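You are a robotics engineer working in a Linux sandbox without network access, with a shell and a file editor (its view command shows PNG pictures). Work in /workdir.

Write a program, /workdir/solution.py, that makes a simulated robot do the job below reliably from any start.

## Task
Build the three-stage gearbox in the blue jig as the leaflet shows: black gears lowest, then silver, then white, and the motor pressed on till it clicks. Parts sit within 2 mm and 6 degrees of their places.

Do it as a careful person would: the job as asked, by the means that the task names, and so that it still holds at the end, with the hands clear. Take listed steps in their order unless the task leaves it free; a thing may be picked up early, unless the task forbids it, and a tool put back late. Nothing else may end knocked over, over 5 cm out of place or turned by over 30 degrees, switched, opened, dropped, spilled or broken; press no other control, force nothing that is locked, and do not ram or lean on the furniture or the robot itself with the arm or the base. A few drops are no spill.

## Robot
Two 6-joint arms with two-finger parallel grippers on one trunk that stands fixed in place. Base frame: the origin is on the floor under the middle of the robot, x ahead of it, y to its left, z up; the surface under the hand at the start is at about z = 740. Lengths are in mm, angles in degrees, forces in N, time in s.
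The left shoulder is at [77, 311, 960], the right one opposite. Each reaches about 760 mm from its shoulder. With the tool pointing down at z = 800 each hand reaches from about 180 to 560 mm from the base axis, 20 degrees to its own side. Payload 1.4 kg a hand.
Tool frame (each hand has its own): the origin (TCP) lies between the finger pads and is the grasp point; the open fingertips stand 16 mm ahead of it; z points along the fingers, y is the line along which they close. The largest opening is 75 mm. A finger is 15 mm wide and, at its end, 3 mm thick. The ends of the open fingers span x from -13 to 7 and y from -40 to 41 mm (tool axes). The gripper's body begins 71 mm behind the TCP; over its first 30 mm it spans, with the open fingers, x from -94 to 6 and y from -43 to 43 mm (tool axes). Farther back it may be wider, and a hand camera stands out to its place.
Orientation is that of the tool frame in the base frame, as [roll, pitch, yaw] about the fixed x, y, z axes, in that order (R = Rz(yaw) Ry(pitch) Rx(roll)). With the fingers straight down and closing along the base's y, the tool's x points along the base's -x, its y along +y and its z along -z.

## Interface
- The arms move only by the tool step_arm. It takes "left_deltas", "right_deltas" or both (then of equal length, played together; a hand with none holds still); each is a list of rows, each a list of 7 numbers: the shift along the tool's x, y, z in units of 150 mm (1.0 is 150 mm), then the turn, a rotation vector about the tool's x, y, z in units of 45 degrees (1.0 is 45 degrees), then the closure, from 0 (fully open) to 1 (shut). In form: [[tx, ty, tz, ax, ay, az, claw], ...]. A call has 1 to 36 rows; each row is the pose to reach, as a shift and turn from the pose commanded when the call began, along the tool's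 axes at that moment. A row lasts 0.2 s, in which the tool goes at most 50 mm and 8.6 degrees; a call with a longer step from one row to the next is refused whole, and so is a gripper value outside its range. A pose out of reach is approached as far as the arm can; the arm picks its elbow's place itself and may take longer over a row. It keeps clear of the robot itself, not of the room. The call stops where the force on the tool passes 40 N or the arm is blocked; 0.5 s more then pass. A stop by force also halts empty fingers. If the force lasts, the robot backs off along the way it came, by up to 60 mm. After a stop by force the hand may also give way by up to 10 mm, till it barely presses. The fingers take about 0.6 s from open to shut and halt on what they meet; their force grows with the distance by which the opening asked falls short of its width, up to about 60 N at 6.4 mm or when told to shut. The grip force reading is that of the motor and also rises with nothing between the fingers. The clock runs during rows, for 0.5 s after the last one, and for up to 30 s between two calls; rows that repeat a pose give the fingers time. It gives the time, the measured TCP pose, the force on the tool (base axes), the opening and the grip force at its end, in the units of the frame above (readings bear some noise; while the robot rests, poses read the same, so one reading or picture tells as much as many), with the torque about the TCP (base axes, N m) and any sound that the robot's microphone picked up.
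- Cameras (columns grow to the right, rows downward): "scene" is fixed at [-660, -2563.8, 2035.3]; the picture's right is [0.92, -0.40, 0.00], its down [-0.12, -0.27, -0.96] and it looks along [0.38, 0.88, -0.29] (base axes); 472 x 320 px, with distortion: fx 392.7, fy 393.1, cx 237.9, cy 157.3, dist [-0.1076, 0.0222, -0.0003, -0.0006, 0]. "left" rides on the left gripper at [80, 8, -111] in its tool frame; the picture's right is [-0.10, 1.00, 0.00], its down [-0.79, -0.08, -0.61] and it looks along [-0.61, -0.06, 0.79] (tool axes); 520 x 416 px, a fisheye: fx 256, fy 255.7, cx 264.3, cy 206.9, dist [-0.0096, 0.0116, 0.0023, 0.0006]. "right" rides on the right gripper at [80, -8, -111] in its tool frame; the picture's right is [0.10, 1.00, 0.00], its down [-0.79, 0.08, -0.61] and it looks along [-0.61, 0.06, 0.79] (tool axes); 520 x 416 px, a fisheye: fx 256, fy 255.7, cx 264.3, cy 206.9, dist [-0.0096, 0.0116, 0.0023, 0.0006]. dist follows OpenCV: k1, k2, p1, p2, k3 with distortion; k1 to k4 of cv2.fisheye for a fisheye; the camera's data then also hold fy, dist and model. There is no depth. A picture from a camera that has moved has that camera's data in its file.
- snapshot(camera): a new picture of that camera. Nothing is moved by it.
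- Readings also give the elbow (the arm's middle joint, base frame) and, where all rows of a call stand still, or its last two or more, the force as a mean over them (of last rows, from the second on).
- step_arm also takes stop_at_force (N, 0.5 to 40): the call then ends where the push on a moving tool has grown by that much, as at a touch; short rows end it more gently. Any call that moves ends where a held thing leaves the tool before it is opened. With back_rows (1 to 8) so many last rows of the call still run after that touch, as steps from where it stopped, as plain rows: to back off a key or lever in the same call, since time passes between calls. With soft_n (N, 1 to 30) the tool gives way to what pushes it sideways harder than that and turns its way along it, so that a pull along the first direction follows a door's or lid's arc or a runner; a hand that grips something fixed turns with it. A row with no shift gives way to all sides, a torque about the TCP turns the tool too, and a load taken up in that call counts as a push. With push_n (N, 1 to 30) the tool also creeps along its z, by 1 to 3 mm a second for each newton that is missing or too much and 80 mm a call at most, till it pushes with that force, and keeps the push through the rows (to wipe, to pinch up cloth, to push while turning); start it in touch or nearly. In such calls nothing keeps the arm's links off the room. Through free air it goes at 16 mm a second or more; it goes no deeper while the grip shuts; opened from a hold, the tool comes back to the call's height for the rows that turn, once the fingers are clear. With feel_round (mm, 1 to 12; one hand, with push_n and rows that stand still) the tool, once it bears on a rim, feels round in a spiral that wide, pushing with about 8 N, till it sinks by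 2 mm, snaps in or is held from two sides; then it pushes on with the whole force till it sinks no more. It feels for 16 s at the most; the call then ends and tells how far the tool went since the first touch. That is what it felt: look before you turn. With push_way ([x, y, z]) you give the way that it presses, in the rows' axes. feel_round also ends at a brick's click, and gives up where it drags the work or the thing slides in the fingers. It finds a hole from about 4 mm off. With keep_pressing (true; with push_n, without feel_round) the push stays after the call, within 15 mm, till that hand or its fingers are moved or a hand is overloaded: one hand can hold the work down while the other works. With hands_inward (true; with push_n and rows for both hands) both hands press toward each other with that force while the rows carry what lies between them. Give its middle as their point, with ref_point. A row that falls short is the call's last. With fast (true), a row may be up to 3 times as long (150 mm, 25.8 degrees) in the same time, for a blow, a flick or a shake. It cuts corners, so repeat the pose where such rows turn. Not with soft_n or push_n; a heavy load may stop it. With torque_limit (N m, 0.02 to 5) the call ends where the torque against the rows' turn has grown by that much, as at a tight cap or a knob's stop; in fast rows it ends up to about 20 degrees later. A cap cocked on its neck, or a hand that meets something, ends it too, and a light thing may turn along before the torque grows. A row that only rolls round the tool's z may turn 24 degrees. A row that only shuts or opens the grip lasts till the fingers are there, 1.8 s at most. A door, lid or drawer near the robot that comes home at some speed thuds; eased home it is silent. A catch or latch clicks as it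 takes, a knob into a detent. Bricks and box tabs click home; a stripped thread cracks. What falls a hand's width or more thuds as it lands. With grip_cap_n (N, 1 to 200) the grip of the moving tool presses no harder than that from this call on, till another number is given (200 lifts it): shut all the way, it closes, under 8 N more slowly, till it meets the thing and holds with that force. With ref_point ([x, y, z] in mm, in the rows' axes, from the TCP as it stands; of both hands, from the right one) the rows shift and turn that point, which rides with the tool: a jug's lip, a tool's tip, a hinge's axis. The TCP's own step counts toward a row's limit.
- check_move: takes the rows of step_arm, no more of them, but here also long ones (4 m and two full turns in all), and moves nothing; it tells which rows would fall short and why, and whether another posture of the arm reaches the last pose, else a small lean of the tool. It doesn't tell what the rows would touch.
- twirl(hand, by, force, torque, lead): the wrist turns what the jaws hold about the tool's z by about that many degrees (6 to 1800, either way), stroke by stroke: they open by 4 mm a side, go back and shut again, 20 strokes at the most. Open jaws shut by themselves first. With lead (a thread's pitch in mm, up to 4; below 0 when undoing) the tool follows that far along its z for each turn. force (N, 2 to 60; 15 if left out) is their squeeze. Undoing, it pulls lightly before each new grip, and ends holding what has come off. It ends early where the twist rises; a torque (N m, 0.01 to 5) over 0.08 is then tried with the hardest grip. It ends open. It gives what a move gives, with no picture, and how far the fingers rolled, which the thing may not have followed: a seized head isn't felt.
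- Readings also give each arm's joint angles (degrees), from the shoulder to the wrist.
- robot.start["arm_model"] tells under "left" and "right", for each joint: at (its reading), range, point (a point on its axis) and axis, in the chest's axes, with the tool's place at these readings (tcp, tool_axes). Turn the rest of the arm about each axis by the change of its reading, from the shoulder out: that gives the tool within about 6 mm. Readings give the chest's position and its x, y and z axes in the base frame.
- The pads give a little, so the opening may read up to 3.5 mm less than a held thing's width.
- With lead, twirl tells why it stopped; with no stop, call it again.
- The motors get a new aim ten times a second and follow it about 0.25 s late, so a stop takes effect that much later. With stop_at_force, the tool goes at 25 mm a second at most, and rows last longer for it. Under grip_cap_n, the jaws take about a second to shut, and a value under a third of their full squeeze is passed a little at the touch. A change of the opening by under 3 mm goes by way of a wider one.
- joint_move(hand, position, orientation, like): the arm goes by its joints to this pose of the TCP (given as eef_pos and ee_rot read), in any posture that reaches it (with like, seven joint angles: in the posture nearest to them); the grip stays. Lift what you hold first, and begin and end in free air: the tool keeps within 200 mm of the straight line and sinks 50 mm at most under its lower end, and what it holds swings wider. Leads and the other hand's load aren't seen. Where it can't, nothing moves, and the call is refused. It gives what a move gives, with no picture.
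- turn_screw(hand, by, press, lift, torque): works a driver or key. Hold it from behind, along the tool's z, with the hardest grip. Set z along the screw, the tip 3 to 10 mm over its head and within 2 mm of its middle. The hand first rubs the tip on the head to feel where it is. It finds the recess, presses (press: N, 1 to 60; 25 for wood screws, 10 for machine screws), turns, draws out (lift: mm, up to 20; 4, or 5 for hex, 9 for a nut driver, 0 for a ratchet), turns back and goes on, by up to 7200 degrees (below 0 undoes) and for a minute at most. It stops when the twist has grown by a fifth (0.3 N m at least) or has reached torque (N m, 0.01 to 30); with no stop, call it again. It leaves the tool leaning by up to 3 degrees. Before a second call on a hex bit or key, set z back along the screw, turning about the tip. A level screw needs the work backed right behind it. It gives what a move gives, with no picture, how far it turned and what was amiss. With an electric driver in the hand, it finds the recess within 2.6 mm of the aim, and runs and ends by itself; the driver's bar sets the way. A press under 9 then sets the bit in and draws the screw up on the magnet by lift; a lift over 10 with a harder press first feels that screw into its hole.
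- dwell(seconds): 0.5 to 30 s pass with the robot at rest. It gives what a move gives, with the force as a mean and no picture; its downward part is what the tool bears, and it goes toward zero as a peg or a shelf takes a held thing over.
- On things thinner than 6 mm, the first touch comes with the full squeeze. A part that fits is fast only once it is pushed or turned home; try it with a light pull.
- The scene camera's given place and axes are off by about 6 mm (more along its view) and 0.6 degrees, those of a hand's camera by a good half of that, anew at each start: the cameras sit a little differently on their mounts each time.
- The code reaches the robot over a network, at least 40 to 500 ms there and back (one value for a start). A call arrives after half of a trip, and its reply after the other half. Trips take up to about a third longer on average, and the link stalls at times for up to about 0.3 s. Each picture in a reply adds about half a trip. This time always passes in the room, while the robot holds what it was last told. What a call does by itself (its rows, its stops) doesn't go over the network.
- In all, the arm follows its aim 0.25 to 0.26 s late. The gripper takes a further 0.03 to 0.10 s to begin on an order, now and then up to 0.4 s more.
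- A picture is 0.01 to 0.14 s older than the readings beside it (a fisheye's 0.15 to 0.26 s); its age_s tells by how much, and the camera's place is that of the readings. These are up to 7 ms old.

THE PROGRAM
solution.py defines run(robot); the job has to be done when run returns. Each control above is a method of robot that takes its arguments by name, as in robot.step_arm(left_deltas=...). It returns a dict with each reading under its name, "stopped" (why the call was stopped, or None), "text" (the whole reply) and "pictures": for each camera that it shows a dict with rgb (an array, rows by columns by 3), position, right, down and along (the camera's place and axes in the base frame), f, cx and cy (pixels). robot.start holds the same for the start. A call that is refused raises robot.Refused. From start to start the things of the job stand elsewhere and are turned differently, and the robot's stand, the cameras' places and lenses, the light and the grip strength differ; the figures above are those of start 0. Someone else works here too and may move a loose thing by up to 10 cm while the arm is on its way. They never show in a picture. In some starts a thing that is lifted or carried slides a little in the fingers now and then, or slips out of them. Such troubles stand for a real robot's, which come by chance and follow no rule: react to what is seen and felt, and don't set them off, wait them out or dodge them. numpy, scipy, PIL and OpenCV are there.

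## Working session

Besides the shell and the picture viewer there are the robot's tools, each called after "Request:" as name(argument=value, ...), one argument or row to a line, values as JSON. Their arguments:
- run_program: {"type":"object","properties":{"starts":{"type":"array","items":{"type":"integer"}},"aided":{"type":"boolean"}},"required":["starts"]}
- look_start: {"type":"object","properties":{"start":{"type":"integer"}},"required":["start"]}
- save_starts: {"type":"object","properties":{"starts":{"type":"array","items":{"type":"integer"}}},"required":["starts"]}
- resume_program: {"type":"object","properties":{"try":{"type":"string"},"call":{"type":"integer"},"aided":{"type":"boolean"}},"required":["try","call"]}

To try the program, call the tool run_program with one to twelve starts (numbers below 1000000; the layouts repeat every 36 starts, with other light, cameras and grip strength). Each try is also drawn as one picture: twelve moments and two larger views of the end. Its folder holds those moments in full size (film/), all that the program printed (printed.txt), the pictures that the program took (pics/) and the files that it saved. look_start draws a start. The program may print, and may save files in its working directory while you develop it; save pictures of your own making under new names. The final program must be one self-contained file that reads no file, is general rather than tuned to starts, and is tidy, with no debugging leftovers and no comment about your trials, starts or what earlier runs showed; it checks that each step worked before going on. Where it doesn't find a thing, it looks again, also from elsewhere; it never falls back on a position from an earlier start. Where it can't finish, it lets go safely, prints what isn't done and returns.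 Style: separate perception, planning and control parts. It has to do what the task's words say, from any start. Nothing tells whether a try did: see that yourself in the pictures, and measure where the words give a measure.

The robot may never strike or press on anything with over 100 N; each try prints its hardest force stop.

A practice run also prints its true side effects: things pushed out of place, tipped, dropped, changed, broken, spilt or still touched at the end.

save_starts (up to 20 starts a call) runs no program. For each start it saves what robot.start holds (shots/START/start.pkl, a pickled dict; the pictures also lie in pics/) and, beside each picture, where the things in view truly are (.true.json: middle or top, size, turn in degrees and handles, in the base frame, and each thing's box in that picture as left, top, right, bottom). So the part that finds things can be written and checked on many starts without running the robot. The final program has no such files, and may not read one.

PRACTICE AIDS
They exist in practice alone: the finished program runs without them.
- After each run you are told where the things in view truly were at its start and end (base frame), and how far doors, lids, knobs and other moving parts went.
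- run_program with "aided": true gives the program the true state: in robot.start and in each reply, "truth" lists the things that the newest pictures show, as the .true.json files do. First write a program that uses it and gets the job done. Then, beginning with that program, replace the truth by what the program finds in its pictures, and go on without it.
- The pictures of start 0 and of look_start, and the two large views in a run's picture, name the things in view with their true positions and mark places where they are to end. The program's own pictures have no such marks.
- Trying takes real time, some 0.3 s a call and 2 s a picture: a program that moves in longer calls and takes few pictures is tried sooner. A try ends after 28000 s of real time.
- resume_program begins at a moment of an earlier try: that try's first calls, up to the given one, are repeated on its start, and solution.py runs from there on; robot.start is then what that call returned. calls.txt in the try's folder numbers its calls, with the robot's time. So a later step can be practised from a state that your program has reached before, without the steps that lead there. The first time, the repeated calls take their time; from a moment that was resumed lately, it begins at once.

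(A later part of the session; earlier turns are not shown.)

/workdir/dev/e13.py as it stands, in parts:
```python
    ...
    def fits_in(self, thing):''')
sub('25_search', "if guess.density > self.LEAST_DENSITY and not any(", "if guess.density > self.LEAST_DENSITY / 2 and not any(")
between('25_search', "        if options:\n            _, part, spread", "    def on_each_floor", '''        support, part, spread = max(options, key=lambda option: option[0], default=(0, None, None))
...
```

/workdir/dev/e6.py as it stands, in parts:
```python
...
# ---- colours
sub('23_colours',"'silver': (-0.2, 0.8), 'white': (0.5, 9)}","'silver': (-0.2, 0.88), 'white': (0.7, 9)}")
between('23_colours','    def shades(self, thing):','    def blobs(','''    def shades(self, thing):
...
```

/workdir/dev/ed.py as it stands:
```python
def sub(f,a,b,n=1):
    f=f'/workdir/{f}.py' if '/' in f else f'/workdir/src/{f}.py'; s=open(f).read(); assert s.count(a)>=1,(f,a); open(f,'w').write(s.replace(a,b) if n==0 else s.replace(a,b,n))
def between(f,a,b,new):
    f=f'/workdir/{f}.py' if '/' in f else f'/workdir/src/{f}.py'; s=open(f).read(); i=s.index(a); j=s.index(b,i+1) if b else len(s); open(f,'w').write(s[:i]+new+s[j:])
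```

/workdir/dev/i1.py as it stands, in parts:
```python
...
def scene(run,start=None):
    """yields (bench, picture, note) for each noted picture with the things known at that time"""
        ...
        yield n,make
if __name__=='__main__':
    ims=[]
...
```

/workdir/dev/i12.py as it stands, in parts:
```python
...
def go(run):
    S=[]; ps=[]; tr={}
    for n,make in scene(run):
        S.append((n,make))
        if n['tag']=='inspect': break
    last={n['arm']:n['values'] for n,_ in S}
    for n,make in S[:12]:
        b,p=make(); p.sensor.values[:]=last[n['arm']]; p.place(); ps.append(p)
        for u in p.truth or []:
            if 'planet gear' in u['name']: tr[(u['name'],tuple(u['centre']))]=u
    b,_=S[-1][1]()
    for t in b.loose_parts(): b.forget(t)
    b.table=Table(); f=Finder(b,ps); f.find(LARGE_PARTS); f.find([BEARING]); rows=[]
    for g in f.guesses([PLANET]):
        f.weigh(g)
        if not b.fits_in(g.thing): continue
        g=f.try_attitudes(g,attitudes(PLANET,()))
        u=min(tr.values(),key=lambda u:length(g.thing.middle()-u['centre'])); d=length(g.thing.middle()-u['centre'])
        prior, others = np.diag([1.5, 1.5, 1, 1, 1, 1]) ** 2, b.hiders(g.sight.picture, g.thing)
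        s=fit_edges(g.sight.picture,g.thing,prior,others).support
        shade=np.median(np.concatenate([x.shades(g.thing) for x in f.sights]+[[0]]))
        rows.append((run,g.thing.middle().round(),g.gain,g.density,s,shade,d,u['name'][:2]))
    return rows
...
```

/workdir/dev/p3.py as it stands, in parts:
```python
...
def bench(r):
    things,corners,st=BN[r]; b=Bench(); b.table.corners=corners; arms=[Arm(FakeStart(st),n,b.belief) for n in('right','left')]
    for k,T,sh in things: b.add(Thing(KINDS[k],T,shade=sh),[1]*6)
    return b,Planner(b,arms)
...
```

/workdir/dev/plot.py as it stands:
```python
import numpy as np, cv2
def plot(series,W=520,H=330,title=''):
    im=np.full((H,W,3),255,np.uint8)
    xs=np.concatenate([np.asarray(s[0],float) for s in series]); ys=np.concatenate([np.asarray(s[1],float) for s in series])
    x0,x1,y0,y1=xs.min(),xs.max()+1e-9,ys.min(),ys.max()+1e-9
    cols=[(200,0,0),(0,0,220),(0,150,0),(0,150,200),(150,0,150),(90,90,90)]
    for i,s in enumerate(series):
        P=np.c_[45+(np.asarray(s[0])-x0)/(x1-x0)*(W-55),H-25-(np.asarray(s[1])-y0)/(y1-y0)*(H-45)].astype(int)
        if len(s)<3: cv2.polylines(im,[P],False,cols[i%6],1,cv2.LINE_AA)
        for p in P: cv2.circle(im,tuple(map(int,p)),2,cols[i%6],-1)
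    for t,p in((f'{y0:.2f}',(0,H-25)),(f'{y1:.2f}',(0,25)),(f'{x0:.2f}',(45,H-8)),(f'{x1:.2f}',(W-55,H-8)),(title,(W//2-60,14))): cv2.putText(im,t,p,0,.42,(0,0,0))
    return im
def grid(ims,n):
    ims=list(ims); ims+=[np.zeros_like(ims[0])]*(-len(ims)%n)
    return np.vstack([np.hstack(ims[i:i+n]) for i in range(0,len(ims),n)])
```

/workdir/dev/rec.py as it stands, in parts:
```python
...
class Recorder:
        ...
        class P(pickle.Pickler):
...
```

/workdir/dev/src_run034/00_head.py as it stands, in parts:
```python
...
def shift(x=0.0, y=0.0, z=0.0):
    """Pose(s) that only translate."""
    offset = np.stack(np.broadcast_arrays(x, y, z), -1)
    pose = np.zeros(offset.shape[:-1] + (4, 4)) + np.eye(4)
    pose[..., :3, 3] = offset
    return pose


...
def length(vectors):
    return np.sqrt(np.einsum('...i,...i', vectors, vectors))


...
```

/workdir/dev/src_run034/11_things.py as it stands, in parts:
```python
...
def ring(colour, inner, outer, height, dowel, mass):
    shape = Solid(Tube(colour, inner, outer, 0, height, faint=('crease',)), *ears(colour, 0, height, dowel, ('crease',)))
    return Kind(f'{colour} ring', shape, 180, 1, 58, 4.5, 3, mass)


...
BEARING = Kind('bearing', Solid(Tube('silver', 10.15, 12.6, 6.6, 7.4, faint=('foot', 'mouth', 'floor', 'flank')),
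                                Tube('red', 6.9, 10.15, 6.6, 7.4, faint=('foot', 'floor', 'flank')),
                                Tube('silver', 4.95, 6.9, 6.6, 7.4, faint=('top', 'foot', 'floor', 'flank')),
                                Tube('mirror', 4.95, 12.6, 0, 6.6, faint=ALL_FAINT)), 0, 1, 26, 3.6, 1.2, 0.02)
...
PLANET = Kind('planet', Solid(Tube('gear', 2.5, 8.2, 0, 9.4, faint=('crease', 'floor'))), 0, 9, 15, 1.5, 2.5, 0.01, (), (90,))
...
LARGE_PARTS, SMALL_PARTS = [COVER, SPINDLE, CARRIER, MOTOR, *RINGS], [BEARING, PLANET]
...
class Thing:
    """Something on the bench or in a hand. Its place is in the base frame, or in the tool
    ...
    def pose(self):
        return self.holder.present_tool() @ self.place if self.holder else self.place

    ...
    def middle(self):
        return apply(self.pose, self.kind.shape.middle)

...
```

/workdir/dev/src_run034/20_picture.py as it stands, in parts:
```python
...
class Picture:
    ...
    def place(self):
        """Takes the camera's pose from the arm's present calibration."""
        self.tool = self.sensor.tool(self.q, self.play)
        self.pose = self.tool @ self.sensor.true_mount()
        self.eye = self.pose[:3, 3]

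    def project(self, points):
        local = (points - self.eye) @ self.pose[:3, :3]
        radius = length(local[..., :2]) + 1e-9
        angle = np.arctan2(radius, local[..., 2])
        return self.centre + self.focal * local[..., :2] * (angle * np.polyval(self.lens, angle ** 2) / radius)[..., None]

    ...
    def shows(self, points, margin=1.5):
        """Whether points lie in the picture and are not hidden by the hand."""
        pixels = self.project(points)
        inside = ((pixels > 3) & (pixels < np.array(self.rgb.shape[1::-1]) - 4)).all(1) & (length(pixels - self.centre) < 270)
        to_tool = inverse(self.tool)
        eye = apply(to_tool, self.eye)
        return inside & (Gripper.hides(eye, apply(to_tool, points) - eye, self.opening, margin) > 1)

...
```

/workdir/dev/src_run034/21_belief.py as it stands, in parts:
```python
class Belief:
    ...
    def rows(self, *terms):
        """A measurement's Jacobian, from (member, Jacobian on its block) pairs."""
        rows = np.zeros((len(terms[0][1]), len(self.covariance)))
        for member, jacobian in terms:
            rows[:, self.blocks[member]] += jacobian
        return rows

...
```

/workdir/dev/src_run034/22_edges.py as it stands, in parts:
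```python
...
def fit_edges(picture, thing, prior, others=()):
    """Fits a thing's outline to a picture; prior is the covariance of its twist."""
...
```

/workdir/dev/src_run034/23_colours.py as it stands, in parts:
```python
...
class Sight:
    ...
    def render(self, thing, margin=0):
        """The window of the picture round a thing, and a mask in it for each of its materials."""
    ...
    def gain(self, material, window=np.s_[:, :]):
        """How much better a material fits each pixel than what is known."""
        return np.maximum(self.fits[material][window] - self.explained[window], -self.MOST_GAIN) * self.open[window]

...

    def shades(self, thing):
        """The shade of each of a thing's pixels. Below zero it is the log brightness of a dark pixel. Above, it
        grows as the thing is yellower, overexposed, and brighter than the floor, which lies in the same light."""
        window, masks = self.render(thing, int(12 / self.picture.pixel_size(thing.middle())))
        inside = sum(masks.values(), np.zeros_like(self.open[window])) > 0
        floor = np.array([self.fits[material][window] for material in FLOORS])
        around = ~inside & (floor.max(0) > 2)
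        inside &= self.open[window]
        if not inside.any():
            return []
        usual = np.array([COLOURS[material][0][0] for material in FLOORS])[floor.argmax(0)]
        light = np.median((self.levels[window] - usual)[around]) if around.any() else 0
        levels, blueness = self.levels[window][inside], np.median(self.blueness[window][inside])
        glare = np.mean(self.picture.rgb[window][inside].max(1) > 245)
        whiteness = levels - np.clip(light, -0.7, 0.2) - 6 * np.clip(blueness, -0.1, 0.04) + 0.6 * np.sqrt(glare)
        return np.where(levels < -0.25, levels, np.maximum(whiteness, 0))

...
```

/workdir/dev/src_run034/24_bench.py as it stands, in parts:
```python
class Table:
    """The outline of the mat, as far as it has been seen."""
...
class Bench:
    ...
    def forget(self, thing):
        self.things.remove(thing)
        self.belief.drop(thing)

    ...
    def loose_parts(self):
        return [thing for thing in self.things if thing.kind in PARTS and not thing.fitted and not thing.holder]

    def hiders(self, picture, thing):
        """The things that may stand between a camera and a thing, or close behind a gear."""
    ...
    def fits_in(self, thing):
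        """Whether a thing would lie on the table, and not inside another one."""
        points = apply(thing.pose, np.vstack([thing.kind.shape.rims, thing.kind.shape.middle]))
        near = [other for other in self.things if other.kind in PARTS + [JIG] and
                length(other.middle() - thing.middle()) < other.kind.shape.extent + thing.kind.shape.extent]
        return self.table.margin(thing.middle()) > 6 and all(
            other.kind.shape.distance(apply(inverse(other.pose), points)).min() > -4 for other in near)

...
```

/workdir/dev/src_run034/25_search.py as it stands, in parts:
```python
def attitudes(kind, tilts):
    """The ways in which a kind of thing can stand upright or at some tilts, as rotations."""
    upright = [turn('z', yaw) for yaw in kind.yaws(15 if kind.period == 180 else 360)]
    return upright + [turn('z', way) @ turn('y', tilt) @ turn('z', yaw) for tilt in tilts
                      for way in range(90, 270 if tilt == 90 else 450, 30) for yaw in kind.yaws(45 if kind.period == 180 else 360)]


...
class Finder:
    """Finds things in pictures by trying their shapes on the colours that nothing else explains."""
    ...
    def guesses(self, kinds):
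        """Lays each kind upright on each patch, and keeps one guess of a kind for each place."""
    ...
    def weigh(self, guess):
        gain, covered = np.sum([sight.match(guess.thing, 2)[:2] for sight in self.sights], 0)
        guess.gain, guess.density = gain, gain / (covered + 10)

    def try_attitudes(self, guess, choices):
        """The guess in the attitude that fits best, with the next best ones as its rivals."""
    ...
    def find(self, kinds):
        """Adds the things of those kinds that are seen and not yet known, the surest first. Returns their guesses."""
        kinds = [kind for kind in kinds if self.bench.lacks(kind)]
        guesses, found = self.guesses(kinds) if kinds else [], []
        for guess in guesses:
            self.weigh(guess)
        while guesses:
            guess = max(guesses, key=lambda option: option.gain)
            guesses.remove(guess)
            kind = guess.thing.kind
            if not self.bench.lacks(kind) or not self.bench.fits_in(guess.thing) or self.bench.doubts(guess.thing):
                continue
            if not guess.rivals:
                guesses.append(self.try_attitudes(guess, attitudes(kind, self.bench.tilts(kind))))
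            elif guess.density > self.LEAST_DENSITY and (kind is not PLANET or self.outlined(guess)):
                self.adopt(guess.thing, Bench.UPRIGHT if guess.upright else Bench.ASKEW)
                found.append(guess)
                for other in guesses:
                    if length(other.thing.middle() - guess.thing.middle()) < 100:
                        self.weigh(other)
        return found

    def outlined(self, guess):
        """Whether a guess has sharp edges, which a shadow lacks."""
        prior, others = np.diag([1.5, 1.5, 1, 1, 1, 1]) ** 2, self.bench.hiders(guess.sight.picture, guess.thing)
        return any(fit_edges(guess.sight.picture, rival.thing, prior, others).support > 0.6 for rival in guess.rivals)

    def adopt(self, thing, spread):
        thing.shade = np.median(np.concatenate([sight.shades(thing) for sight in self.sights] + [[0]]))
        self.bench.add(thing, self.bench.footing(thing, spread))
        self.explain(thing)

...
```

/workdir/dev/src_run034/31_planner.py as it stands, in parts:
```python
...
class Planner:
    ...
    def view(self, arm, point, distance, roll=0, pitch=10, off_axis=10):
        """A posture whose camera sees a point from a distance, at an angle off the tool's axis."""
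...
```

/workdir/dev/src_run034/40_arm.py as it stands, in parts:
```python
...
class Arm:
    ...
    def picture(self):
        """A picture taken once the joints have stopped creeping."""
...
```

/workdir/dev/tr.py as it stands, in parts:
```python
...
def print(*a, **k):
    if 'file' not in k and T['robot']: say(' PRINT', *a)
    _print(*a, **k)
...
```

```bash
cd /workdir && cat src/20_picture.py; sed -n 1,161p src/11_things.py | grep -n "dark\|class Thing" -A3 | head -40
```

```text
# ================================================================ perception

class Picture:
    """A picture of a hand camera, with the state of its arm."""

    def __init__(self, data, sensor, opening):
        self.rgb = data['rgb']
        self.focal = np.array([data['f'], data['fy']])
        self.centre = np.array([data['cx'], data['cy']])
        self.lens = np.r_[np.array(data['dist'])[3::-1], 1]
        self.sensor, self.q, self.play, self.opening = sensor, sensor.q, sensor.play, opening
        red, green, blue = cv2.split(np.float32(self.rgb))
        self.contrast = np.dstack([green - (red + blue) / 2, 0.6 * (blue - red), 0.117 * (red + green + blue)])
        self.place()

    @staticmethod
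    def stated_pose(data):
        pose = shift(*data['position'])
        u, _, v = np.linalg.svd(np.array([data['right'], data['down'], data['along']]).T)
        pose[:3, :3] = u @ v
        return pose

    def place(self):
        """Takes the camera's pose from the arm's present calibration."""
        self.tool = self.sensor.tool(self.q, self.play)
        self.pose = self.tool @ self.sensor.true_mount()
        self.eye = self.pose[:3, 3]

    def project(self, points):
        local = (points - self.eye) @ self.pose[:3, :3]
        radius = length(local[..., :2]) + 1e-9
        angle = np.arctan2(radius, local[..., 2])
        return self.centre + self.focal * local[..., :2] * (angle * np.polyval(self.lens, angle ** 2) / radius)[..., None]

    def rays(self, pixels):
        flat = (pixels - self.centre) / self.focal
        angle = radius = length(flat) + 1e-9
        for _ in range(4):
            angle = radius / np.polyval(self.lens, angle ** 2)
        return np.concatenate([flat * (np.sin(angle) / radius)[..., None], np.cos(angle)[..., None]], -1) @ self.pose[:3, :3].T

    def at_height(self, pixels, z):
        """The points at a height that the pixels show."""
        rays = self.rays(pixels)
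        return self.eye + rays * ((z - self.eye[2]) / np.minimum(rays[..., 2], -1e-3))[..., None]

    def shows(self, points, margin=1.5):
        """Whether points lie in the picture and are not hidden by the hand."""
        pixels = self.project(points)
        inside = ((pixels > 3) & (pixels < np.array(self.rgb.shape[1::-1]) - 4)).all(1) & (length(pixels - self.centre) < 270)
        to_tool = inverse(self.tool)
        eye = apply(to_tool, self.eye)
        return inside & (Gripper.hides(eye, apply(to_tool, points) - eye, self.opening, margin) > 1)

    def cast(self, thing, rays, shrink=0.0):
        """How far along each ray a thing is met, and on which of its pieces."""
        return thing.kind.shape.cast(apply(inverse(thing.pose), self.eye), rays @ thing.pose[:3, :3], shrink)

    def pixel_size(self, point):
        return length(point - self.eye) / self.focal[0]
63:STAND = Kind('robot stand', Solid(Box('dark', 168, 450, 0, 862)), 360)
64-
65-COVER = Kind('cover', Solid(Tube('silver', 13, 28.8, 26.2, 33.5, faint=('crease', 'mouth', 'floor')),
66-                            Tube('silver', 13, 18, 16, 26.2, faint=ALL_FAINT),
--
77:MOTOR = Kind('motor', Solid(Tube('dark', 0, 28.8, 10, 16.8, faint=('crease',)),
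78-                            Tube('steel', 0, 18.7, 16.8, 23.4, faint=('top', 'foot')),
79-                            Tube('olive', 0, 18.9, 23.4, 55, faint=('foot',)),
80-                            Tube('steel', 0, 18.2, 55, 66, faint=('top', 'foot')),
81:                            Tube('dark', 0, 18.2, 66, 74, faint=('crease',)),
82-                            Tube('steel', 0, 6, 74, 77.1, faint=('foot', 'flank')),
83-                            Tube('mirror', 0, 7.8, 0, 10, faint=ALL_FAINT),
84:                            *ears('dark', 10, 16.8, None, ('crease',))), 180, 1, 38, 29, 4, 0.23, (25, 100))
85-PLANET = Kind('planet', Solid(Tube('gear', 2.5, 8.2, 0, 9.4, faint=('crease', 'floor'))), 0, 9, 15, 1.5, 2.5, 0.01, (), (90,))
86-RINGS = [ring('black', 23.1, 28.7, 17.3, 'steel', 0.14), ring('silver', 23.35, 29, 14.8, 'steel', 0.12),
87-         ring('white', 23.25, 28.9, 15.3, 'white', 0.02)]
--
93:class Thing:
94-    """Something on the bench or in a hand. Its place is in the base frame, or in the tool
95-    frame of the arm whose Sensor is its holder. Its shade is its log brightness."""
96-    kind: Kind
--
108:    def dark(self):
109-        return self.kind in (RINGS[0], MOTOR) or self.shade < -0.7
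110-
111-    def middle(self):
```

```bash
cd /workdir/dev && cat > i13.py <<'EOF'
"""dark planet guesses: share of bare floor round them"""
from i1 import *
cv2.setNumThreads(1)
def surround(f,t):
    tot=n=0
    for s in f.sights:
        if length(t.middle()-s.picture.eye)>s.FARTHEST: continue
        w,m=s.render(t,8)
        if not m: continue
        mask=sum(m.values()); ring=(cv2.dilate(mask,np.ones((11,11)))>0)&~(cv2.dilate(mask,np.ones((5,5)))>0)
        if not (mask*s.open[w]).sum()>0.7*mask.sum(): continue
        tot+=(s.gain('gear',w)[ring]<-.5).sum(); n+=ring.sum()
    return tot/(n+1)
def go(run):
    S=[]; ps=[]; tr={}
    for n,make in scene(run):
        S.append((n,make))
        if n['tag']=='inspect': break
    last={n['arm']:n['values'] for n,_ in S}
    for n,make in S[:12]:
        b,p=make(); p.sensor.values[:]=last[n['arm']]; p.place(); ps.append(p)
        for u in p.truth or []:
            if 'planet gear' in u['name']: tr[(u['name'],tuple(u['centre']))]=u
    b,_=S[-1][1]()
    for t in b.loose_parts(): b.forget(t)
    b.table=Table(); f=Finder(b,ps); f.find(LARGE_PARTS); f.find([BEARING]); rows=[]
    for g in f.guesses([PLANET]):
        f.weigh(g)
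        if not b.fits_in(g.thing): continue
        g=f.try_attitudes(g,attitudes(PLANET,()))
        u=min(tr.values(),key=lambda u:length(g.thing.middle()-u['centre'])); d=length(g.thing.middle()-u['centre'])
        prior, others = np.diag([1.5, 1.5, 1, 1, 1, 1]) ** 2, b.hiders(g.sight.picture, g.thing)
        s=fit_edges(g.sight.picture,g.thing,prior,others).support
        shade=np.median(np.concatenate([x.shades(g.thing) for x in f.sights]+[[0]]))
        rows.append((run,g.thing.middle().round(),g.gain,g.density,s,shade,surround(f,g.thing),d,u['name'][:2]))
    return rows
if __name__=='__main__':
    from multiprocessing import Pool
    with Pool(2) as P: R=sum(P.map(go,sys.argv[1:],1),[])
    pickle.dump(R,open('/tmp/i13.pkl','wb'))
    T=[r for r in R if r[7]<14 and r[3]>.7]; F=[r for r in R if r[7]>=14 and r[3]>.7]
    print('true surround',np.percentile([r[6] for r in T],[0,2,5,10,25,50]).round(2),len(T),'false',np.percentile([r[6] for r in F],[25,50,75,90,97,100]).round(2),len(F))
    for r in R:
        if r[3]>.7 and (r[7]>=14 and (r[6]>.6 or r[4]>.6) or r[7]<14 and (r[4]<.62 or r[6]<.6)): print(r[0][-3:],r[1],'gain %.0f dens %.2f sup %.2f shade %.2f round %.2f d %.0f %s'%r[2:], 'TRUE' if r[7]<14 else '')
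EOF
time python3 i13.py $(cd ../runs; ls -d 034_* 033_*) | head -70
```

```text
true surround [0.02 0.59 0.75 0.83 0.9  0.95] 226 false [0.   0.11 0.32 0.45 0.57 0.64] 134
108 [491. 135. 751.] gain 1662 dens 2.57 sup 0.82 shade -0.83 round 0.46 d 4 bl TRUE
108 [488. 145. 751.] gain 1342 dens 2.16 sup 0.89 shade 0.65 round 0.49 d 7 bl TRUE
108 [460. 103. 745.] gain 886 dens 1.12 sup 0.00 shade 0.62 round 0.64 d 10 wh TRUE
111 [579. 196. 751.] gain 383 dens 0.77 sup 0.62 shade 1.29 round 0.05 d 208 bl 
118 [356. 170. 751.] gain 1051 dens 2.30 sup 0.94 shade 0.74 round 0.02 d 7 si TRUE
120 [ 243. -361.  745.] gain 371 dens 2.32 sup 0.72 shade 0.88 round 0.58 d 152 bl 
120 [ 412. -208.  754.] gain 333 dens 0.74 sup 0.52 shade 0.33 round 0.64 d 43 si 
122 [432. -90. 745.] gain 390 dens 1.15 sup 0.60 shade -0.29 round 0.31 d 127 si 
148 [293. 206. 745.] gain 177 dens 1.48 sup 0.66 shade -0.56 round 0.00 d 200 bl 
153 [531. -90. 745.] gain 741 dens 1.44 sup 0.96 shade 0.40 round 0.57 d 11 wh TRUE
153 [293. 233. 745.] gain 77 dens 1.23 sup 0.62 shade -0.41 round 0.00 d 399 wh 
161 [492. 436. 751.] gain 151 dens 1.78 sup 0.61 shade 1.19 round 0.00 d 332 si 
163 [196. -74. 745.] gain 1030 dens 2.89 sup 0.27 shade -1.80 round 0.74 d 1 bl TRUE
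163 [425. 216. 751.] gain 235 dens 0.72 sup 0.81 shade 0.69 round 0.12 d 353 wh 
167 [405. -16. 751.] gain 2055 dens 2.48 sup 0.85 shade -0.70 round 0.21 d 6 bl TRUE
167 [ 265. -409.  745.] gain 753 dens 2.76 sup 0.45 shade 1.27 round 0.64 d 64 wh 
167 [507. -18. 751.] gain 778 dens 1.05 sup 0.68 shade 1.60 round 0.22 d 103 bl 
real	1m27.825s
user	2m46.859s
sys	0m1.794s
```

```bash
cd /workdir/dev && cat > i14.py <<'EOF'
"""support of a dark planet in each picture, and of empty places beside it"""
from i1 import *
import lib
run=sys.argv[1]; pt=np.array([float(sys.argv[2]),float(sys.argv[3]),740]); prior=np.diag([3,3,.3,.3,.3,1])**2
for n,make in scene(run):
    b,p=make()
    if length(pt-p.eye)<270 and p.shows(pt[None],8)[0]:
        c=p.project(pt).astype(int); lvl=cv2.blur(p.rgb.mean(2),(41,41))[c[1],c[0]]; keep=p.contrast; out=''
        for g in (1,2,3):
            p.contrast=keep*g
            f=fit_edges(p,Thing(PLANET,shift(*pt)),prior)
            e=[fit_edges(p,Thing(PLANET,shift(*pt+d)),prior) for d in ((28,0,0),(20,22,0),(20,-22,0),(0,30,0),(0,-30,0))]
            out+=' | x%d %.2f (%+.1f %+.1f) empty %s'%(g,f.support,*(f.pose[:2,3]-pt[:2]),' '.join('%.2f'%x.support for x in e))
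        print(n['call']+1,'%.0f lvl %.0f'%(length(pt-p.eye),lvl),out)
        if n['call']>480: break
EOF
python3 i14.py 034_start163 195 -73 | cut -c1-220
```

```text
51 234 lvl 7  | x1 0.20 (+0.8 +0.6) empty 0.14 0.13 0.18 0.00 0.11 | x2 0.39 (+0.8 +0.6) empty 0.33 0.28 0.35 0.00 0.21 | x3 0.51 (+0.8 +0.7) empty 0.45 0.42 0.47 0.00 0.32
57 254 lvl 8  | x1 0.30 (-0.2 -0.7) empty 0.15 0.11 0.09 0.13 0.13 | x2 0.53 (-0.2 -0.7) empty 0.33 0.21 0.23 0.26 0.28 | x3 0.59 (-0.2 -0.7) empty 0.41 0.32 0.36 0.42 0.40
89 266 lvl 9  | x1 0.37 (+1.3 -0.5) empty 0.19 0.22 0.12 0.10 0.12 | x2 0.58 (+1.3 -0.4) empty 0.34 0.39 0.21 0.21 0.38 | x3 0.56 (+1.3 -0.5) empty 0.53 0.52 0.34 0.31 0.54
92 246 lvl 10  | x1 0.41 (+1.0 +0.1) empty 0.14 0.21 0.13 0.14 0.19 | x2 0.58 (+1.1 +0.1) empty 0.26 0.32 0.26 0.31 0.39 | x3 0.51 (+1.0 -1.7) empty 0.34 0.44 0.36 0.41 0.53
106 261 lvl 10  | x1 0.26 (+0.2 -0.3) empty 0.13 0.13 0.15 0.13 0.14 | x2 0.38 (+0.2 -0.1) empty 0.31 0.29 0.31 0.29 0.28 | x3 0.49 (+0.2 -0.7) empty 0.44 0.37 0.40 0.38 0.36
215 242 lvl 8  | x1 0.35 (+2.4 +1.0) empty 0.16 0.14 0.13 0.12 0.00 | x2 0.58 (+2.4 +1.0) empty 0.38 0.28 0.27 0.29 0.00 | x3 0.64 (+2.4 +0.9) empty 0.51 0.42 0.41 0.44 0.00
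220 233 lvl 10  | x1 0.53 (+1.4 -0.0) empty 0.16 0.14 0.00 0.08 0.00 | x2 0.72 (+1.4 -0.0) empty 0.32 0.28 0.00 0.21 0.00 | x3 0.73 (+1.4 -0.1) empty 0.46 0.41 0.00 0.33 0.00
305 247 lvl 10  | x1 0.28 (+2.3 +0.6) empty 0.11 0.13 0.12 0.08 0.14 | x2 0.48 (+2.3 +0.6) empty 0.29 0.26 0.27 0.22 0.29 | x3 0.52 (+2.3 +0.7) empty 0.37 0.38 0.40 0.32 0.44
308 263 lvl 12  | x1 0.43 (+1.8 -0.2) empty 0.29 0.13 0.10 0.09 0.11 | x2 0.71 (+1.8 -0.2) empty 0.51 0.23 0.25 0.22 0.23 | x3 0.81 (+1.7 -0.3) empty 0.65 0.37 0.42 0.32 0.38
475 211 lvl 12  | x1 0.43 (-1.0 +1.6) empty 0.13 0.16 0.12 0.14 0.13 | x2 0.67 (-1.0 +1.6) empty 0.21 0.33 0.19 0.34 0.25 | x3 0.76 (-1.0 +1.6) empty 0.41 0.49 0.31 0.48 0.40
556 264 lvl 12  | x1 0.37 (-0.0 +0.4) empty 0.12 0.12 0.14 0.13 0.08 | x2 0.55 (-0.0 +0.5) empty 0.28 0.24 0.27 0.36 0.23 | x3 0.57 (-0.0 +0.5) empty 0.39 0.48 0.39 0.48 0.31
```

```bash
cd /workdir/dev && python3 - <<'EOF'
from ed import *
sub('20_picture',"""        self.contrast = np.dstack([green - (red + blue) / 2, 0.6 * (blue - red), 0.117 * (red + green + blue)])
""","""        self.contrast = np.dstack([green - (red + blue) / 2, 0.6 * (blue - red), 0.117 * (red + green + blue)])
        self.contrast *= np.clip(60 / (cv2.blur(red + green + blue, (51, 51)) + 3), 1, 1.7)[..., None]
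""")
sub('20_picture','''"""A picture of a hand camera, with the state of its arm."""''','''"""A picture of a hand camera, with the state of its arm. Its contrast is raised in deep shadows."""''')
between('25_search',"    def outlined(self, guess):","    def adopt(",'''    def stands_out(self, guess):
        """Whether a guess has bare floor all round it or sharp edges. A shadow or a gleam has neither."""
        bare = np.concatenate([sight.surroundings(guess.thing) for sight in self.sights] + [[0]])
        prior, others = np.diag([1.5, 1.5, 1, 1, 1, 1]) ** 2, self.bench.hiders(guess.sight.picture, guess.thing)
        return np.mean(bare < -0.5) > 0.67 or any(
            fit_edges(guess.sight.picture, rival.thing, prior, others).support > 0.65 for rival in guess.rivals)

''')
sub('25_search',"self.outlined(guess)","self.stands_out(guess)")
sub('23_colours',"    def shades(self, thing):",'''    def surroundings(self, gear):
        """The gain that each pixel close round a gear would have as part of it, if the gear is in view."""
        window, masks = self.render(gear, 8)
        mask = masks.get('gear', np.zeros(1))
        if not mask.any() or length(gear.middle() - self.picture.eye) > self.FARTHEST or self.open[window][mask > 0].mean() < 0.7:
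            return []
        return self.gain('gear', window)[cv2.dilate(mask, np.ones((11, 11))) > cv2.dilate(mask, np.ones((5, 5)))]

    def shades(self, thing):''')
EOF
python3 i11.py $(cd ../runs; ls -d 034_* 033_*) | cut -c1-200 | grep -v "18 \[\]"
grep -h "STOP" ../runs/034_*/trace.txt | cut -c1-330
```

```text
033_start120 18 17 ['white ring gear [225.0, -347.0, 750.0] t0: d999'] least margin 49
034_start167 18 18 ['silver planet gear [480.0, -672.0, 745.0] t0: d63', 'white ring gear [267.0, -436.0, 750.0] t0: d562'] least margin 57
 394   STOP [-3.44 78.16 23.75 22.05 -4.9  -0.72] an, tilt: [-0.2, 58.0]
 419   STOP [-2.82 94.5  -1.18 35.43 -3.5  -0.99] an, tilt: [-0.2, 58.0] | 
 425   STOP [ 38.06  78.09 -12.36 101.96   5.1    1.28] an, tilt: [-0.2, 58.0]
1041   STOP [-42.9   69.     4.33  66.46  -6.49 -12.01] an, tilt: [-0.2, 58.0]
1064   STOP [-42.71  49.18  47.05  38.98  -5.38 -10.11] 
 182   STOP [-13.15  49.38  48.05  41.17  -3.03   2.42] 
 423   STOP [ 22.04  43.81  48.28  70.09  -4.23 -10.9 ] , 1.0]]
 819   STOP [-35.04  51.96  48.21  56.02  18.4   26.91] d in row 8 (left hand): the held thing left the tool; the commanded pose is now the measured one | 
 232   STOP [ 16.09 -25.11 120.36  74.79  -0.4   -0.3 ] an, tilt: [-19.2, 66.0] | 
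```

```bash
cd /workdir && sed -n 315,425p runs/034_start153/trace.txt | grep -v "see [a-z_]* jig" | cut -c1-190
```

```text
 382 == STEP 11 silver planet 3 clock 648 cpu 33 []
 382   plan planet 0.20 [ 426.9 -488.5  740. ] yaw 0.0 tilt 0.0 right pitch 15 cost 0.7  
 385      see inspect planet 0.74/1  [ 427.6 -483.7  740. ] yaw 0.0 tilt 0.0 TRUE si [427.0, -483.0] z740 yaw -160 tilt 0
 385   plan planet 0.27 [ 427.6 -483.7  740. ] yaw 0.0 tilt 0.0 right pitch 15 cost 0.7  
 386      settle 1.54 in 0 [ 1.76  0.29  0.7  -0.11 -0.17  0.  ] [ 1.76  0.29  0.7  -0.11 -0.17  0.  ]
 388      see pick planet 0.65/2  [ 427.5 -483.6  740.1] yaw 0.1 tilt 0.0 TRUE si [427.0, -483.0] z740 yaw -160 tilt 0
 391      settle 0.50 in 3 [ 2.26  0.2   0.24 -0.19 -0.32  0.03] [ 0.4  -0.2   0.   -0.69  0.32  0.87]
 392     dip 13.9 -> 10.1 [ 426.01 -483.07  757.76] lack 0.23
 393     dip 7.0 -> 0.3 [ 425.81 -483.4   757.43] lack 0.23
 393     floor 0.5
 394     grip 8.5 -> 13.2 [ 425.73 -483.34  757.18]
 394     take planet tips 0.1
 398      see insert black ring 0.80/1 
 398      see insert planet 0.00/inf BAD
 398      see insert planet 0.89/1 
 398      see insert carrier 0.88/2  [476.1 -52.1 804.9] yaw -0.6 tilt 0.1 TRUE pl [475.0, -50.0] z805 yaw -89 tilt 0
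 398      held planet 0.70/1 0.82  [ 0.3  0.2  0.1  0.1 -0.2 -0. ] [464.1 -61.4 838.7] yaw -119.9 tilt 0.3 TRUE si [462.0, -60.0] z838 yaw -99 tilt 0
 398    hover 9.5 [0. 0.] 0 q [31. 42. 61. 60. -0.  2.]
 401      settle 0.46 in 2 [ 1.26 -0.97 -0.05  0.03  0.09 -0.2 ] [ 0.23  0.21 -0.42  0.6   0.48 -2.78]
 403      see hover black ring 0.73/1 
 403      see hover planet 0.00/inf BAD
 403      see hover planet 0.74/0 
 403      see hover carrier 0.81/2  [476.1 -52.2 804.9] yaw -0.8 tilt 0.1 TRUE pl [475.0, -50.0] z805 yaw -89 tilt 0
 403      held planet 0.85/1 0.85  [-0.2 -0.1 -0.1  0.1 -0.1 -0. ] [468.6 -66.2 833. ] yaw -117.9 tilt 1.1 TRUE si [467.0, -64.0] z833 yaw -97 tilt 1
 406      settle 0.34 in 3 [ 0.24  0.9  -0.14  0.58  0.55 -2.87] [-0.09 -0.3  -0.13  0.45  0.76  1.13]
 407     dip 9.1 -> 7.1 [-0.07 -0.47 -6.55  0.53  0.6   1.12] lack 0.23
 408     dip 4.0 -> 1.4 [-0.26 -0.6  -5.13  0.53  0.65  1.11] lack 0.23
 408      settle 0.60 in 0 [ 0.08 -0.49 -0.9   0.61  0.77  1.39] [ 0.08 -0.49 -0.9   0.61  0.77  1.39]
 409     grip 21.0 -> 20.6 [466.76 -65.72 841.5 ]
 412      see has_gone_home black ring 0.78/2 
 412      see has_gone_home planet 0.76/2 
 412      see has_gone_home planet 0.71/1 
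 412      see has_gone_home carrier 0.81/5  [475.8 -52.5 804.9] yaw 1.2 tilt 0.1 TRUE pl [475.0, -50.0] z805 yaw -89 tilt 0
 412      see has_gone_home planet 0.72/2 
 412    SEAT planet 0.75/0.5 [-1.78 -0.3   2.38  2.48  2.24 -0.03] [468.3 -66.  819.6] yaw -118.9 tilt 0.1 TRUE si [468.0, -64.0] z819 yaw -102 tilt 0
 412 == STEP 12 silver ring clock 701 cpu 36 []
 412   plan silver ring 0.15 [ 472.5 -563.2  740. ] yaw 165.0 tilt 0.0 right pitch 15 cost 0.5  
 415      see inspect silver ring 0.91/0  [ 471.6 -560.4  741.2] yaw 164.6 tilt 0.1 TRUE si [472.0, -561.0] z740 yaw -16 tilt 0
 415   plan silver ring 0.21 [ 471.6 -560.4  741.2] yaw 164.6 tilt 0.1 right pitch 15 cost 0.5  
 417      settle 0.83 in 1 [ 1.8   2.21 -0.73  0.21  0.08  0.13] [ 0.29  0.67 -1.07 -0.63  0.74  1.18]
 419      see pick silver ring 0.86/4  [ 471.3 -561.   741.2] yaw 164.5 tilt 0.1 TRUE si [472.0, -561.0] z740 yaw -16 tilt 0
 419      settle 0.75 in 0 [-1.03  0.11 -3.08 -0.51  0.92  0.93] [-1.03  0.11 -3.08 -0.51  0.92  0.93]
 420     dip 11.0 -> 10.4  lack 0.25
 421     grip 51.5 -> 56.9 [ 470.08 -559.69  763.12]
 421     take silver ring tips 5.1
 423   HEARD thud
 423   STOP [ 22.04  43.81  48.28  70.09  -4.23 -10.9 ] , 1.0]]
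heard: thud
stopped in row 19 (right hand): the held thing left the tool; the commanded pose is now the measured one | 
 423  PRINT The silver ring is tried again: stopped in row 19 (right hand): the held thing left the tool; the commanded pose is now the measured one.
 423  RECOVER {'regrip': False} True
 424     grip 51.5 -> 51.2 [ 509.64 -120.13  895.19]
 425     grip 66.0 -> 65.8 [ 515.64 -136.16  895.29]
 429   plan silver ring 0.23 [ 592.8 -210.7  744. ] yaw 150.0 tilt 0.0 right pitch 22 cost 4.6  
 432      see inspect silver ring 0.84/91 BAD [ 588.5 -215.7  745.5] yaw 144.3 tilt 2.7 TRUE si [586.0, -209.0] z742 yaw -34 tilt 176
 443   GONE silver ring [ 592.78 -210.74  754.15] TRUE si [586.0, -209.0] z742 yaw -34 tilt 176
 443  SURVEY
 481   plan silver ring 0.05 [ 591.9 -212.4  744. ] yaw 150.0 tilt 0.0 right pitch 29 cost 5.4  
 485      see inspect silver ring 0.67/6  [ 594.7 -223.   738.9] yaw 166.0 tilt 7.2 TRUE si [586.0, -209.0] z742 yaw -34 tilt 176
 485   plan silver ring 0.00 [ 594.7 -223.   738.9] yaw 166.0 tilt 7.2 right pitch 29 cost 13.5  
 486      settle 0.87 in 0 [-0.07 -0.77 -2.07 -0.06  0.21 -0.  ] [-0.07 -0.77 -2.07 -0.06  0.21 -0.  ]
 488      see pick silver ring 0.37/5 BAD [ 594.6 -223.   739. ] yaw 166.6 tilt 7.6 TRUE si [586.0, -209.0] z742 yaw -34 tilt 176
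 488      settle 0.74 in 0 [-1.22 -0.83 -4.13 -0.49  0.37  0.65] [-1.22 -0.83 -4.13 -0.49  0.37  0.65]
 489     dip 12.1 -> 12.2  lack 0.23
 490     grip 51.5 -> 57.4 [ 589.96 -217.81  759.68]
 490     take silver ring tips 4.3
 494      see insert black ring 0.65/2 
 494      see insert carrier 0.87/3  [475.9 -52.4 804.9] yaw 1.1 tilt 0.2 TRUE pl [475.0, -50.0] z805 yaw -89 tilt 0
 494      held silver ring 0.35/19 0.41  [0. 0. 0. 0. 0. 0.] [477.8 -53.5 842.2] yaw 89.6 tilt 0.3 TRUE si [472.0, -61.0] z846 yaw 69 tilt 174
 494    hover 14.5 [0. 0.] 0 q [ 29.  40.  63.  57. -15. -37.]
 496      settle 0.33 in 1 [-1.89  0.06 -1.3  -0.1   0.33  0.11] [-0.51 -0.09 -1.37 -0.29 -0.05  0.04]
 498      see hover black ring 0.72/2 
 498      see hover carrier 0.75/1  [475.9 -52.5 804.8] yaw 1.0 tilt 0.2 TRUE pl [475.0, -50.0] z805 yaw -89 tilt 0
 498      held silver ring 0.39/25 0.40  [0. 0. 0. 0. 0. 0.] [477.9 -51.8 833.9] yaw 89.5 tilt 0.8 TRUE si [472.0, -60.0] z837 yaw 69 tilt 174
 498      settle 0.43 in 0 [-0.61  0.02 -1.37 -0.28 -0.07  0.08] [-0.61  0.02 -1.37 -0.28 -0.07  0.08]
 499     dip 10.4 -> 9.8 [  0.74   1.04 -10.01   0.06  -0.73   0.12] lack 0.23
 499    hover 5.5 [0. 0.] 0 q [ 29.  41.  64.  55. -15. -37.]
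 502      settle 0.52 in 3 [ 1.79  1.64 -0.5   0.3  -1.16  0.12] [-0.25 -0.   -1.19 -0.18 -0.67 -0.53]
 503     dip 10.2 -> 5.9 [-0.13  0.24 -4.76 -0.09 -0.84 -0.51] lack 0.23
 505     press 5 [ 1.11  1.39  0.55  0.41 -1.32 -0.47] False
 506     grip 66.0 -> 65.9 [474.43 -57.03 835.19]
 509      see has_gone_home black ring 0.74/4 
 509      see has_gone_home carrier 0.75/2  [475.9 -52.4 804.9] yaw 1.0 tilt 0.2 TRUE pl [474.0, -53.0] z805 yaw -89 tilt 0
 509    SEAT silver ring 0.29/4.5 [ 0.86  1.83 -6.13  4.55 -3.42  3.74] [476.3 -52.4 814.1] yaw 89.6 tilt 0.2 TRUE si [376.0, -35.0] z740 yaw 63 tilt 0
 512      see has_gone_home black ring 0.57/6 
 512      see has_gone_home carrier 0.42/3 BAD [476.  -52.5 804.9] yaw 1.0 tilt 0.2 TRUE pl [474.0, -53.0] z805 yaw -89 tilt 0
 512    SEAT silver ring 0.72/9.4 [  0.01   0.64 -17.12  -3.27  -1.01  -0.83] [476.3 -52.4 814.1] yaw 89.5 tilt 0.2 TRUE si [376.0, -35.0] z740 yaw 63 tilt 0
 515      see has_gone_home black ring 0.79/7 
 515      see has_gone_home carrier 0.67/23  [475.7 -53.2 805.1] yaw 1.0 tilt 0.2 TRUE pl [474.0, -53.0] z805 yaw -89 tilt 0
 515    SEAT silver ring 0.52/6.5 [-5.81 -2.32 -4.18 -2.03  9.45  0.82] [476.2 -52.7 814.1] yaw 89.5 tilt 0.2 TRUE si [376.0, -35.0] z740 yaw 63 tilt 0
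 515  PRINT The silver ring has not gone home.
 515   plan silver ring 0.00 [476.3 -51.8 797. ] yaw 88.7 tilt 3.2 right pitch 12 cost 16.2  
 518      see inspect silver ring 0.68/0  [475.3 -51.3 797.7] yaw 88.5 tilt 3.6 TRUE si [376.0, -35.0] z740 yaw 63 tilt 0
 518   plan silver ring 0.00 [475.3 -51.3 797.7] yaw 88.5 tilt 3.6 right pitch 20 cost 13.2  
 520      settle 0.68 in 0 [-0.91 -0.39 -1.35  0.02  0.12  0.1 ] [-0.91 -0.39 -1.35  0.02  0.12  0.1 ]
 522      see pick silver ring 0.69/7  [475.5 -52.1 798.1] yaw 88.4 tilt 3.1 TRUE si [376.0, -35.0] z740 yaw 63 tilt 0
 524      settle 0.53 in 2 [-0.96 -2.83 -3.26  0.37  0.48 -0.16] [ 0.12 -0.29  0.01  0.5   1.07  1.99]
 525     dip 7.9 -> 8.7  lack 0.19
 526     grip 51.5 -> 56.9 [471.52 -47.25 818.06]
 526     take silver ring tips 4.0
 530      see insert black ring 0.55/2 
 530      see insert carrier 0.52/7  [476.  -53.1 805.1] yaw 0.9 tilt 0.2 TRUE pl [474.0, -52.0] z805 yaw -89 tilt 0
```

```bash
cd /workdir && for r in runs/02[6-9]_* runs/03*; do [ -f $r/trace.txt ] && awk -v r=$r '/left the tool|slipped out/ && /PRINT/ {print r, $1, $4,$5,$6,$7; w=1; next} w && /TRUE/ && (/inspect/||/GONE/||/SEAT/) {s=$0; sub(/.*TRUE/,"   TRUE",s); print s; w=0}' $r/trace.txt; done | paste - - | cut -c1-150; ls -d runs/02[6-9]_* runs/03* | wc -l; sed -n 25,161p src/11_things.py
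```

```text
runs/026_start18 587 carrier for the white	   TRUE pl [375.0, -37.0] z740 yaw -42 tilt 0
runs/026_start5 773 silver ring is tried	   TRUE si [525.0, -100.0] z814 yaw -90 tilt 0
runs/031_start83 780 silver ring is tried	   TRUE si [358.0, -544.0] z740 yaw -56 tilt 0
runs/031_start88 312 carrier for the silver	   TRUE pl [487.0, 380.0] z746 yaw -167 tilt 0
runs/033_start108 126 bearing is tried again:	   TRUE ba [480.0, -414.0] z740 yaw 110 tilt 0
runs/033_start116 432 silver ring is tried	   TRUE si [377.0, -257.0] z740 yaw -165 tilt 0
runs/034_start149 394 silver planet 1 is	   TRUE si [768.0, -321.0] z740 yaw -131 tilt 0
runs/034_start151 182 spindle is tried again:	   TRUE ou [661.0, 363.0] z716 yaw 9 tilt 69
runs/034_start153 423 silver ring is tried	   TRUE si [586.0, -209.0] z742 yaw -34 tilt 176
runs/034_start153 819 silver ring is tried	   TRUE si [376.0, -35.0] z740 yaw 63 tilt 0
70
    Its shape repeats every period degrees about its axis (0: it is round). It is gripped where
    it is width wide, with the fingertips down to grip_height, give or take grip_slack. Besides
    upright, it can rest at the given tilts, and after a fall at some more.
    """
    name: str
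    shape: Solid
    period: float
    count: int = 1
    width: float = 0.0
    grip_height: float = 0.0
    grip_slack: float = 0.0
    mass: float = 0.0
    tilts: tuple = ()
    fallen_tilts: tuple = ()

    def yaws(self, step):
        return np.arange(0, self.period or 1, step)


def ring(colour, inner, outer, height, dowel, mass):
    shape = Solid(Tube(colour, inner, outer, 0, height, faint=('crease',)), *ears(colour, 0, height, dowel, ('crease',)))
    return Kind(f'{colour} ring', shape, 180, 1, 58, 4.5, 3, mass)


JIG = Kind('jig', Solid(Tube('blue', 21.25, 28.7, 9.1, 47.7, faint=('floor',)), *ears('blue', 9.1, 47.7),
                        Box('grey', 62.3, 48.5, 0, 9.1, faint=('foot',))), 180)
KIT_PLATE = Kind('kit plate', Solid(
    Box('cream', 137.5, 101.2, 0, 6, faint=('foot',)),
    Tube('white', 5.4, 11, 6, 35.6, -87, 48.6, ('foot', 'floor', 'flank')),
    Tube('white', 8.9, 17.3, 6, 14, 61, -50.8, ('foot', 'floor', 'flank')),
    Tube('white', 16, 20, 6, 11, -61, -51.5, ALL_FAINT),
    *[Tube('white', 8, 12, 6, 9, x, 48, ALL_FAINT) for x in (0, 87)],
    *[Tube('steel', 0, 5, 6, 7.5, x, y, ALL_FAINT) for x in (-131.5, 131.5) for y in (-95.3, 95.3)]), 360)
TRAY = Kind('tray', Solid(Box('blue', 100, 80, 0, 4, faint=ALL_FAINT),
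                          *[Box('blue', 1.5, 80, 4, 12, x, 0, ('foot',)) for x in (-98.5, 98.5)],
                          *[Box('blue', 100, 1.5, 4, 12, 0, y, ('foot',)) for y in (-78.5, 78.5)]), 180)
LEAFLET = Kind('leaflet', Solid(*[Box('paper', 96 - 9 * k, 212, 0, 34 * k + 34, 9 * k, 0, ALL_FAINT) for k in range(8)]), 360)

STAND = Kind('robot stand', Solid(Box('dark', 168, 450, 0, 862)), 360)

COVER = Kind('cover', Solid(Tube('silver', 13, 28.8, 26.2, 33.5, faint=('crease', 'mouth', 'floor')),
                            Tube('silver', 13, 18, 16, 26.2, faint=ALL_FAINT),
                            Tube('silver', 6, 14.8, 0, 25.5, faint=('top', 'mouth', 'floor')),
                            *ears('silver', 26.2, 33.5, faint=('crease',))), 180, 1, 58, 26, 2.2, 0.08, (15, 62))
BEARING = Kind('bearing', Solid(Tube('silver', 10.15, 12.6, 6.6, 7.4, faint=('foot', 'mouth', 'floor', 'flank')),
                                Tube('red', 6.9, 10.15, 6.6, 7.4, faint=('foot', 'floor', 'flank')),
                                Tube('silver', 4.95, 6.9, 6.6, 7.4, faint=('top', 'foot', 'floor', 'flank')),
                                Tube('mirror', 4.95, 12.6, 0, 6.6, faint=ALL_FAINT)), 0, 1, 26, 3.6, 1.2, 0.02)
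SPINDLE = Kind('spindle', Solid(*pinned_disc(50.5), Tube('mirror', 0, 4.9, 0, 46, faint=('top', 'foot'))),
               120, 1, 43, 41, 2.3, 0.09, (70,), (-141, 180))
CARRIER = Kind('carrier', Solid(*pinned_disc(14.2), Tube('mirror', 0, 7.8, 0, 9.7, faint=ALL_FAINT)),
               120, 2, 43, 6.8, 1.6, 0.075, (31,), (-141, 180))
MOTOR = Kind('motor', Solid(Tube('dark', 0, 28.8, 10, 16.8, faint=('crease',)),
                            Tube('steel', 0, 18.7, 16.8, 23.4, faint=('top', 'foot')),
                            Tube('olive', 0, 18.9, 23.4, 55, faint=('foot',)),
                            Tube('steel', 0, 18.2, 55, 66, faint=('top', 'foot')),
                            Tube('dark', 0, 18.2, 66, 74, faint=('crease',)),
                            Tube('steel', 0, 6, 74, 77.1, faint=('foot', 'flank')),
                            Tube('mirror', 0, 7.8, 0, 10, faint=ALL_FAINT),
                            *ears('dark', 10, 16.8, None, ('crease',))), 180, 1, 38, 29, 4, 0.23, (25, 100))
PLANET = Kind('planet', Solid(Tube('gear', 2.5, 8.2, 0, 9.4, faint=('crease', 'floor'))), 0, 9, 15, 1.5, 2.5, 0.01, (), (90,))
RINGS = [ring('black', 23.1, 28.7, 17.3, 'steel', 0.14), ring('silver', 23.35, 29, 14.8, 'steel', 0.12),
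         ring('white', 23.25, 28.9, 15.3, 'white', 0.02)]
LARGE_PARTS, SMALL_PARTS = [COVER, SPINDLE, CARRIER, MOTOR, *RINGS], [BEARING, PLANET]
PARTS = LARGE_PARTS + SMALL_PARTS


@dataclass(eq=False)
class Thing:
    """Something on the bench or in a hand. Its place is in the base frame, or in the tool
    frame of the arm whose Sensor is its holder. Its shade is its log brightness."""
    kind: Kind
    place: np.ndarray
    holder: object = None
    shade: float = 0.0
    inspected: bool = False
    fitted: bool = False

    @property
    def pose(self):
        return self.holder.present_tool() @ self.place if self.holder else self.place

    @property
    def dark(self):
        return self.kind in (RINGS[0], MOTOR) or self.shade < -0.7

    def middle(self):
        return apply(self.pose, self.kind.shape.middle)

    def highest(self):
        return apply(self.pose, self.kind.shape.rims)[:, 2].max()

    def toppled(self):
        return tilt_of(self.pose) > 45

    def correct(self, twist):
        self.place = nudged(self.place, twist)

    def terms(self, point):
        """Its twist about a point with the errors that the Belief holds, as (member, Jacobian) pairs."""
        own, holder = carried(point - self.pose[:3, 3]), self.holder
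        if not holder:
            return [(self, own)]
        return [(self, own @ turned(holder.present_tool())), (holder, holder.tool_jacobian(holder.q, holder.play, point))]


class Gripper:
    """The shape of a hand in its tool frame."""
    TIP, WIDEST = 16.0, 75.0
    CORNER = np.array([5.5, 0, TIP])

    @classmethod
    def lowest(cls, tool):
        """The lowest point between the fingertips."""
        return min(apply(tool, [cls.CORNER, (-2.5, 0, cls.TIP)]), key=lambda point: point[2])

    @classmethod
    def hides(cls, eye, rays, opening, margin=1.5):
        """How far along each ray from the hand's own camera the hand is met; infinite for a miss."""
        bodies = [box_planes((-97, -85, -200), (7, 85, -68))]
        for side in (-1, 1):
            bodies.append(np.array([[1, 0, 0, 7], [0, 0, 1, cls.TIP], [-.64, 0, .77, 14.2], [0, 0, -1, 70],
                                    [0, -side, 0, -opening / 2], [0, .93 * side, .37, .93 * (opening / 2 + 2) + 5.9]]))
        hits = [clip_rays(planes + (0, 0, 0, margin), eye, rays) for planes in bodies]
        return np.min([np.where(enter < leave, enter, np.inf) for enter, leave in hits], 0)


class Fingertips:
    """The outline of the ends of the wide open fingers, as their own camera sees them."""
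    radius, middle = Gripper.WIDEST / 2, Gripper.CORNER

    def outline(self, eye, step):
        lines = [((0, 3.3, -2), (0, .18, -1), 11), ((-11, 0, -.8), (-.36, 0, -.4), 11), ((0, 1, 0), (0, .2, 0), 6)]
        points = np.vstack([np.add(start, np.outer(np.arange(count), way)) for start, way, count in lines])
        points += Gripper.CORNER + (0, self.radius, 0)
        tangents = np.vstack([np.tile(way, (count, 1)) for _, way, count in lines])
        return np.vstack([points, points * (1, -1, 1)]), np.vstack([tangents, tangents * (1, -1, 1)])
```

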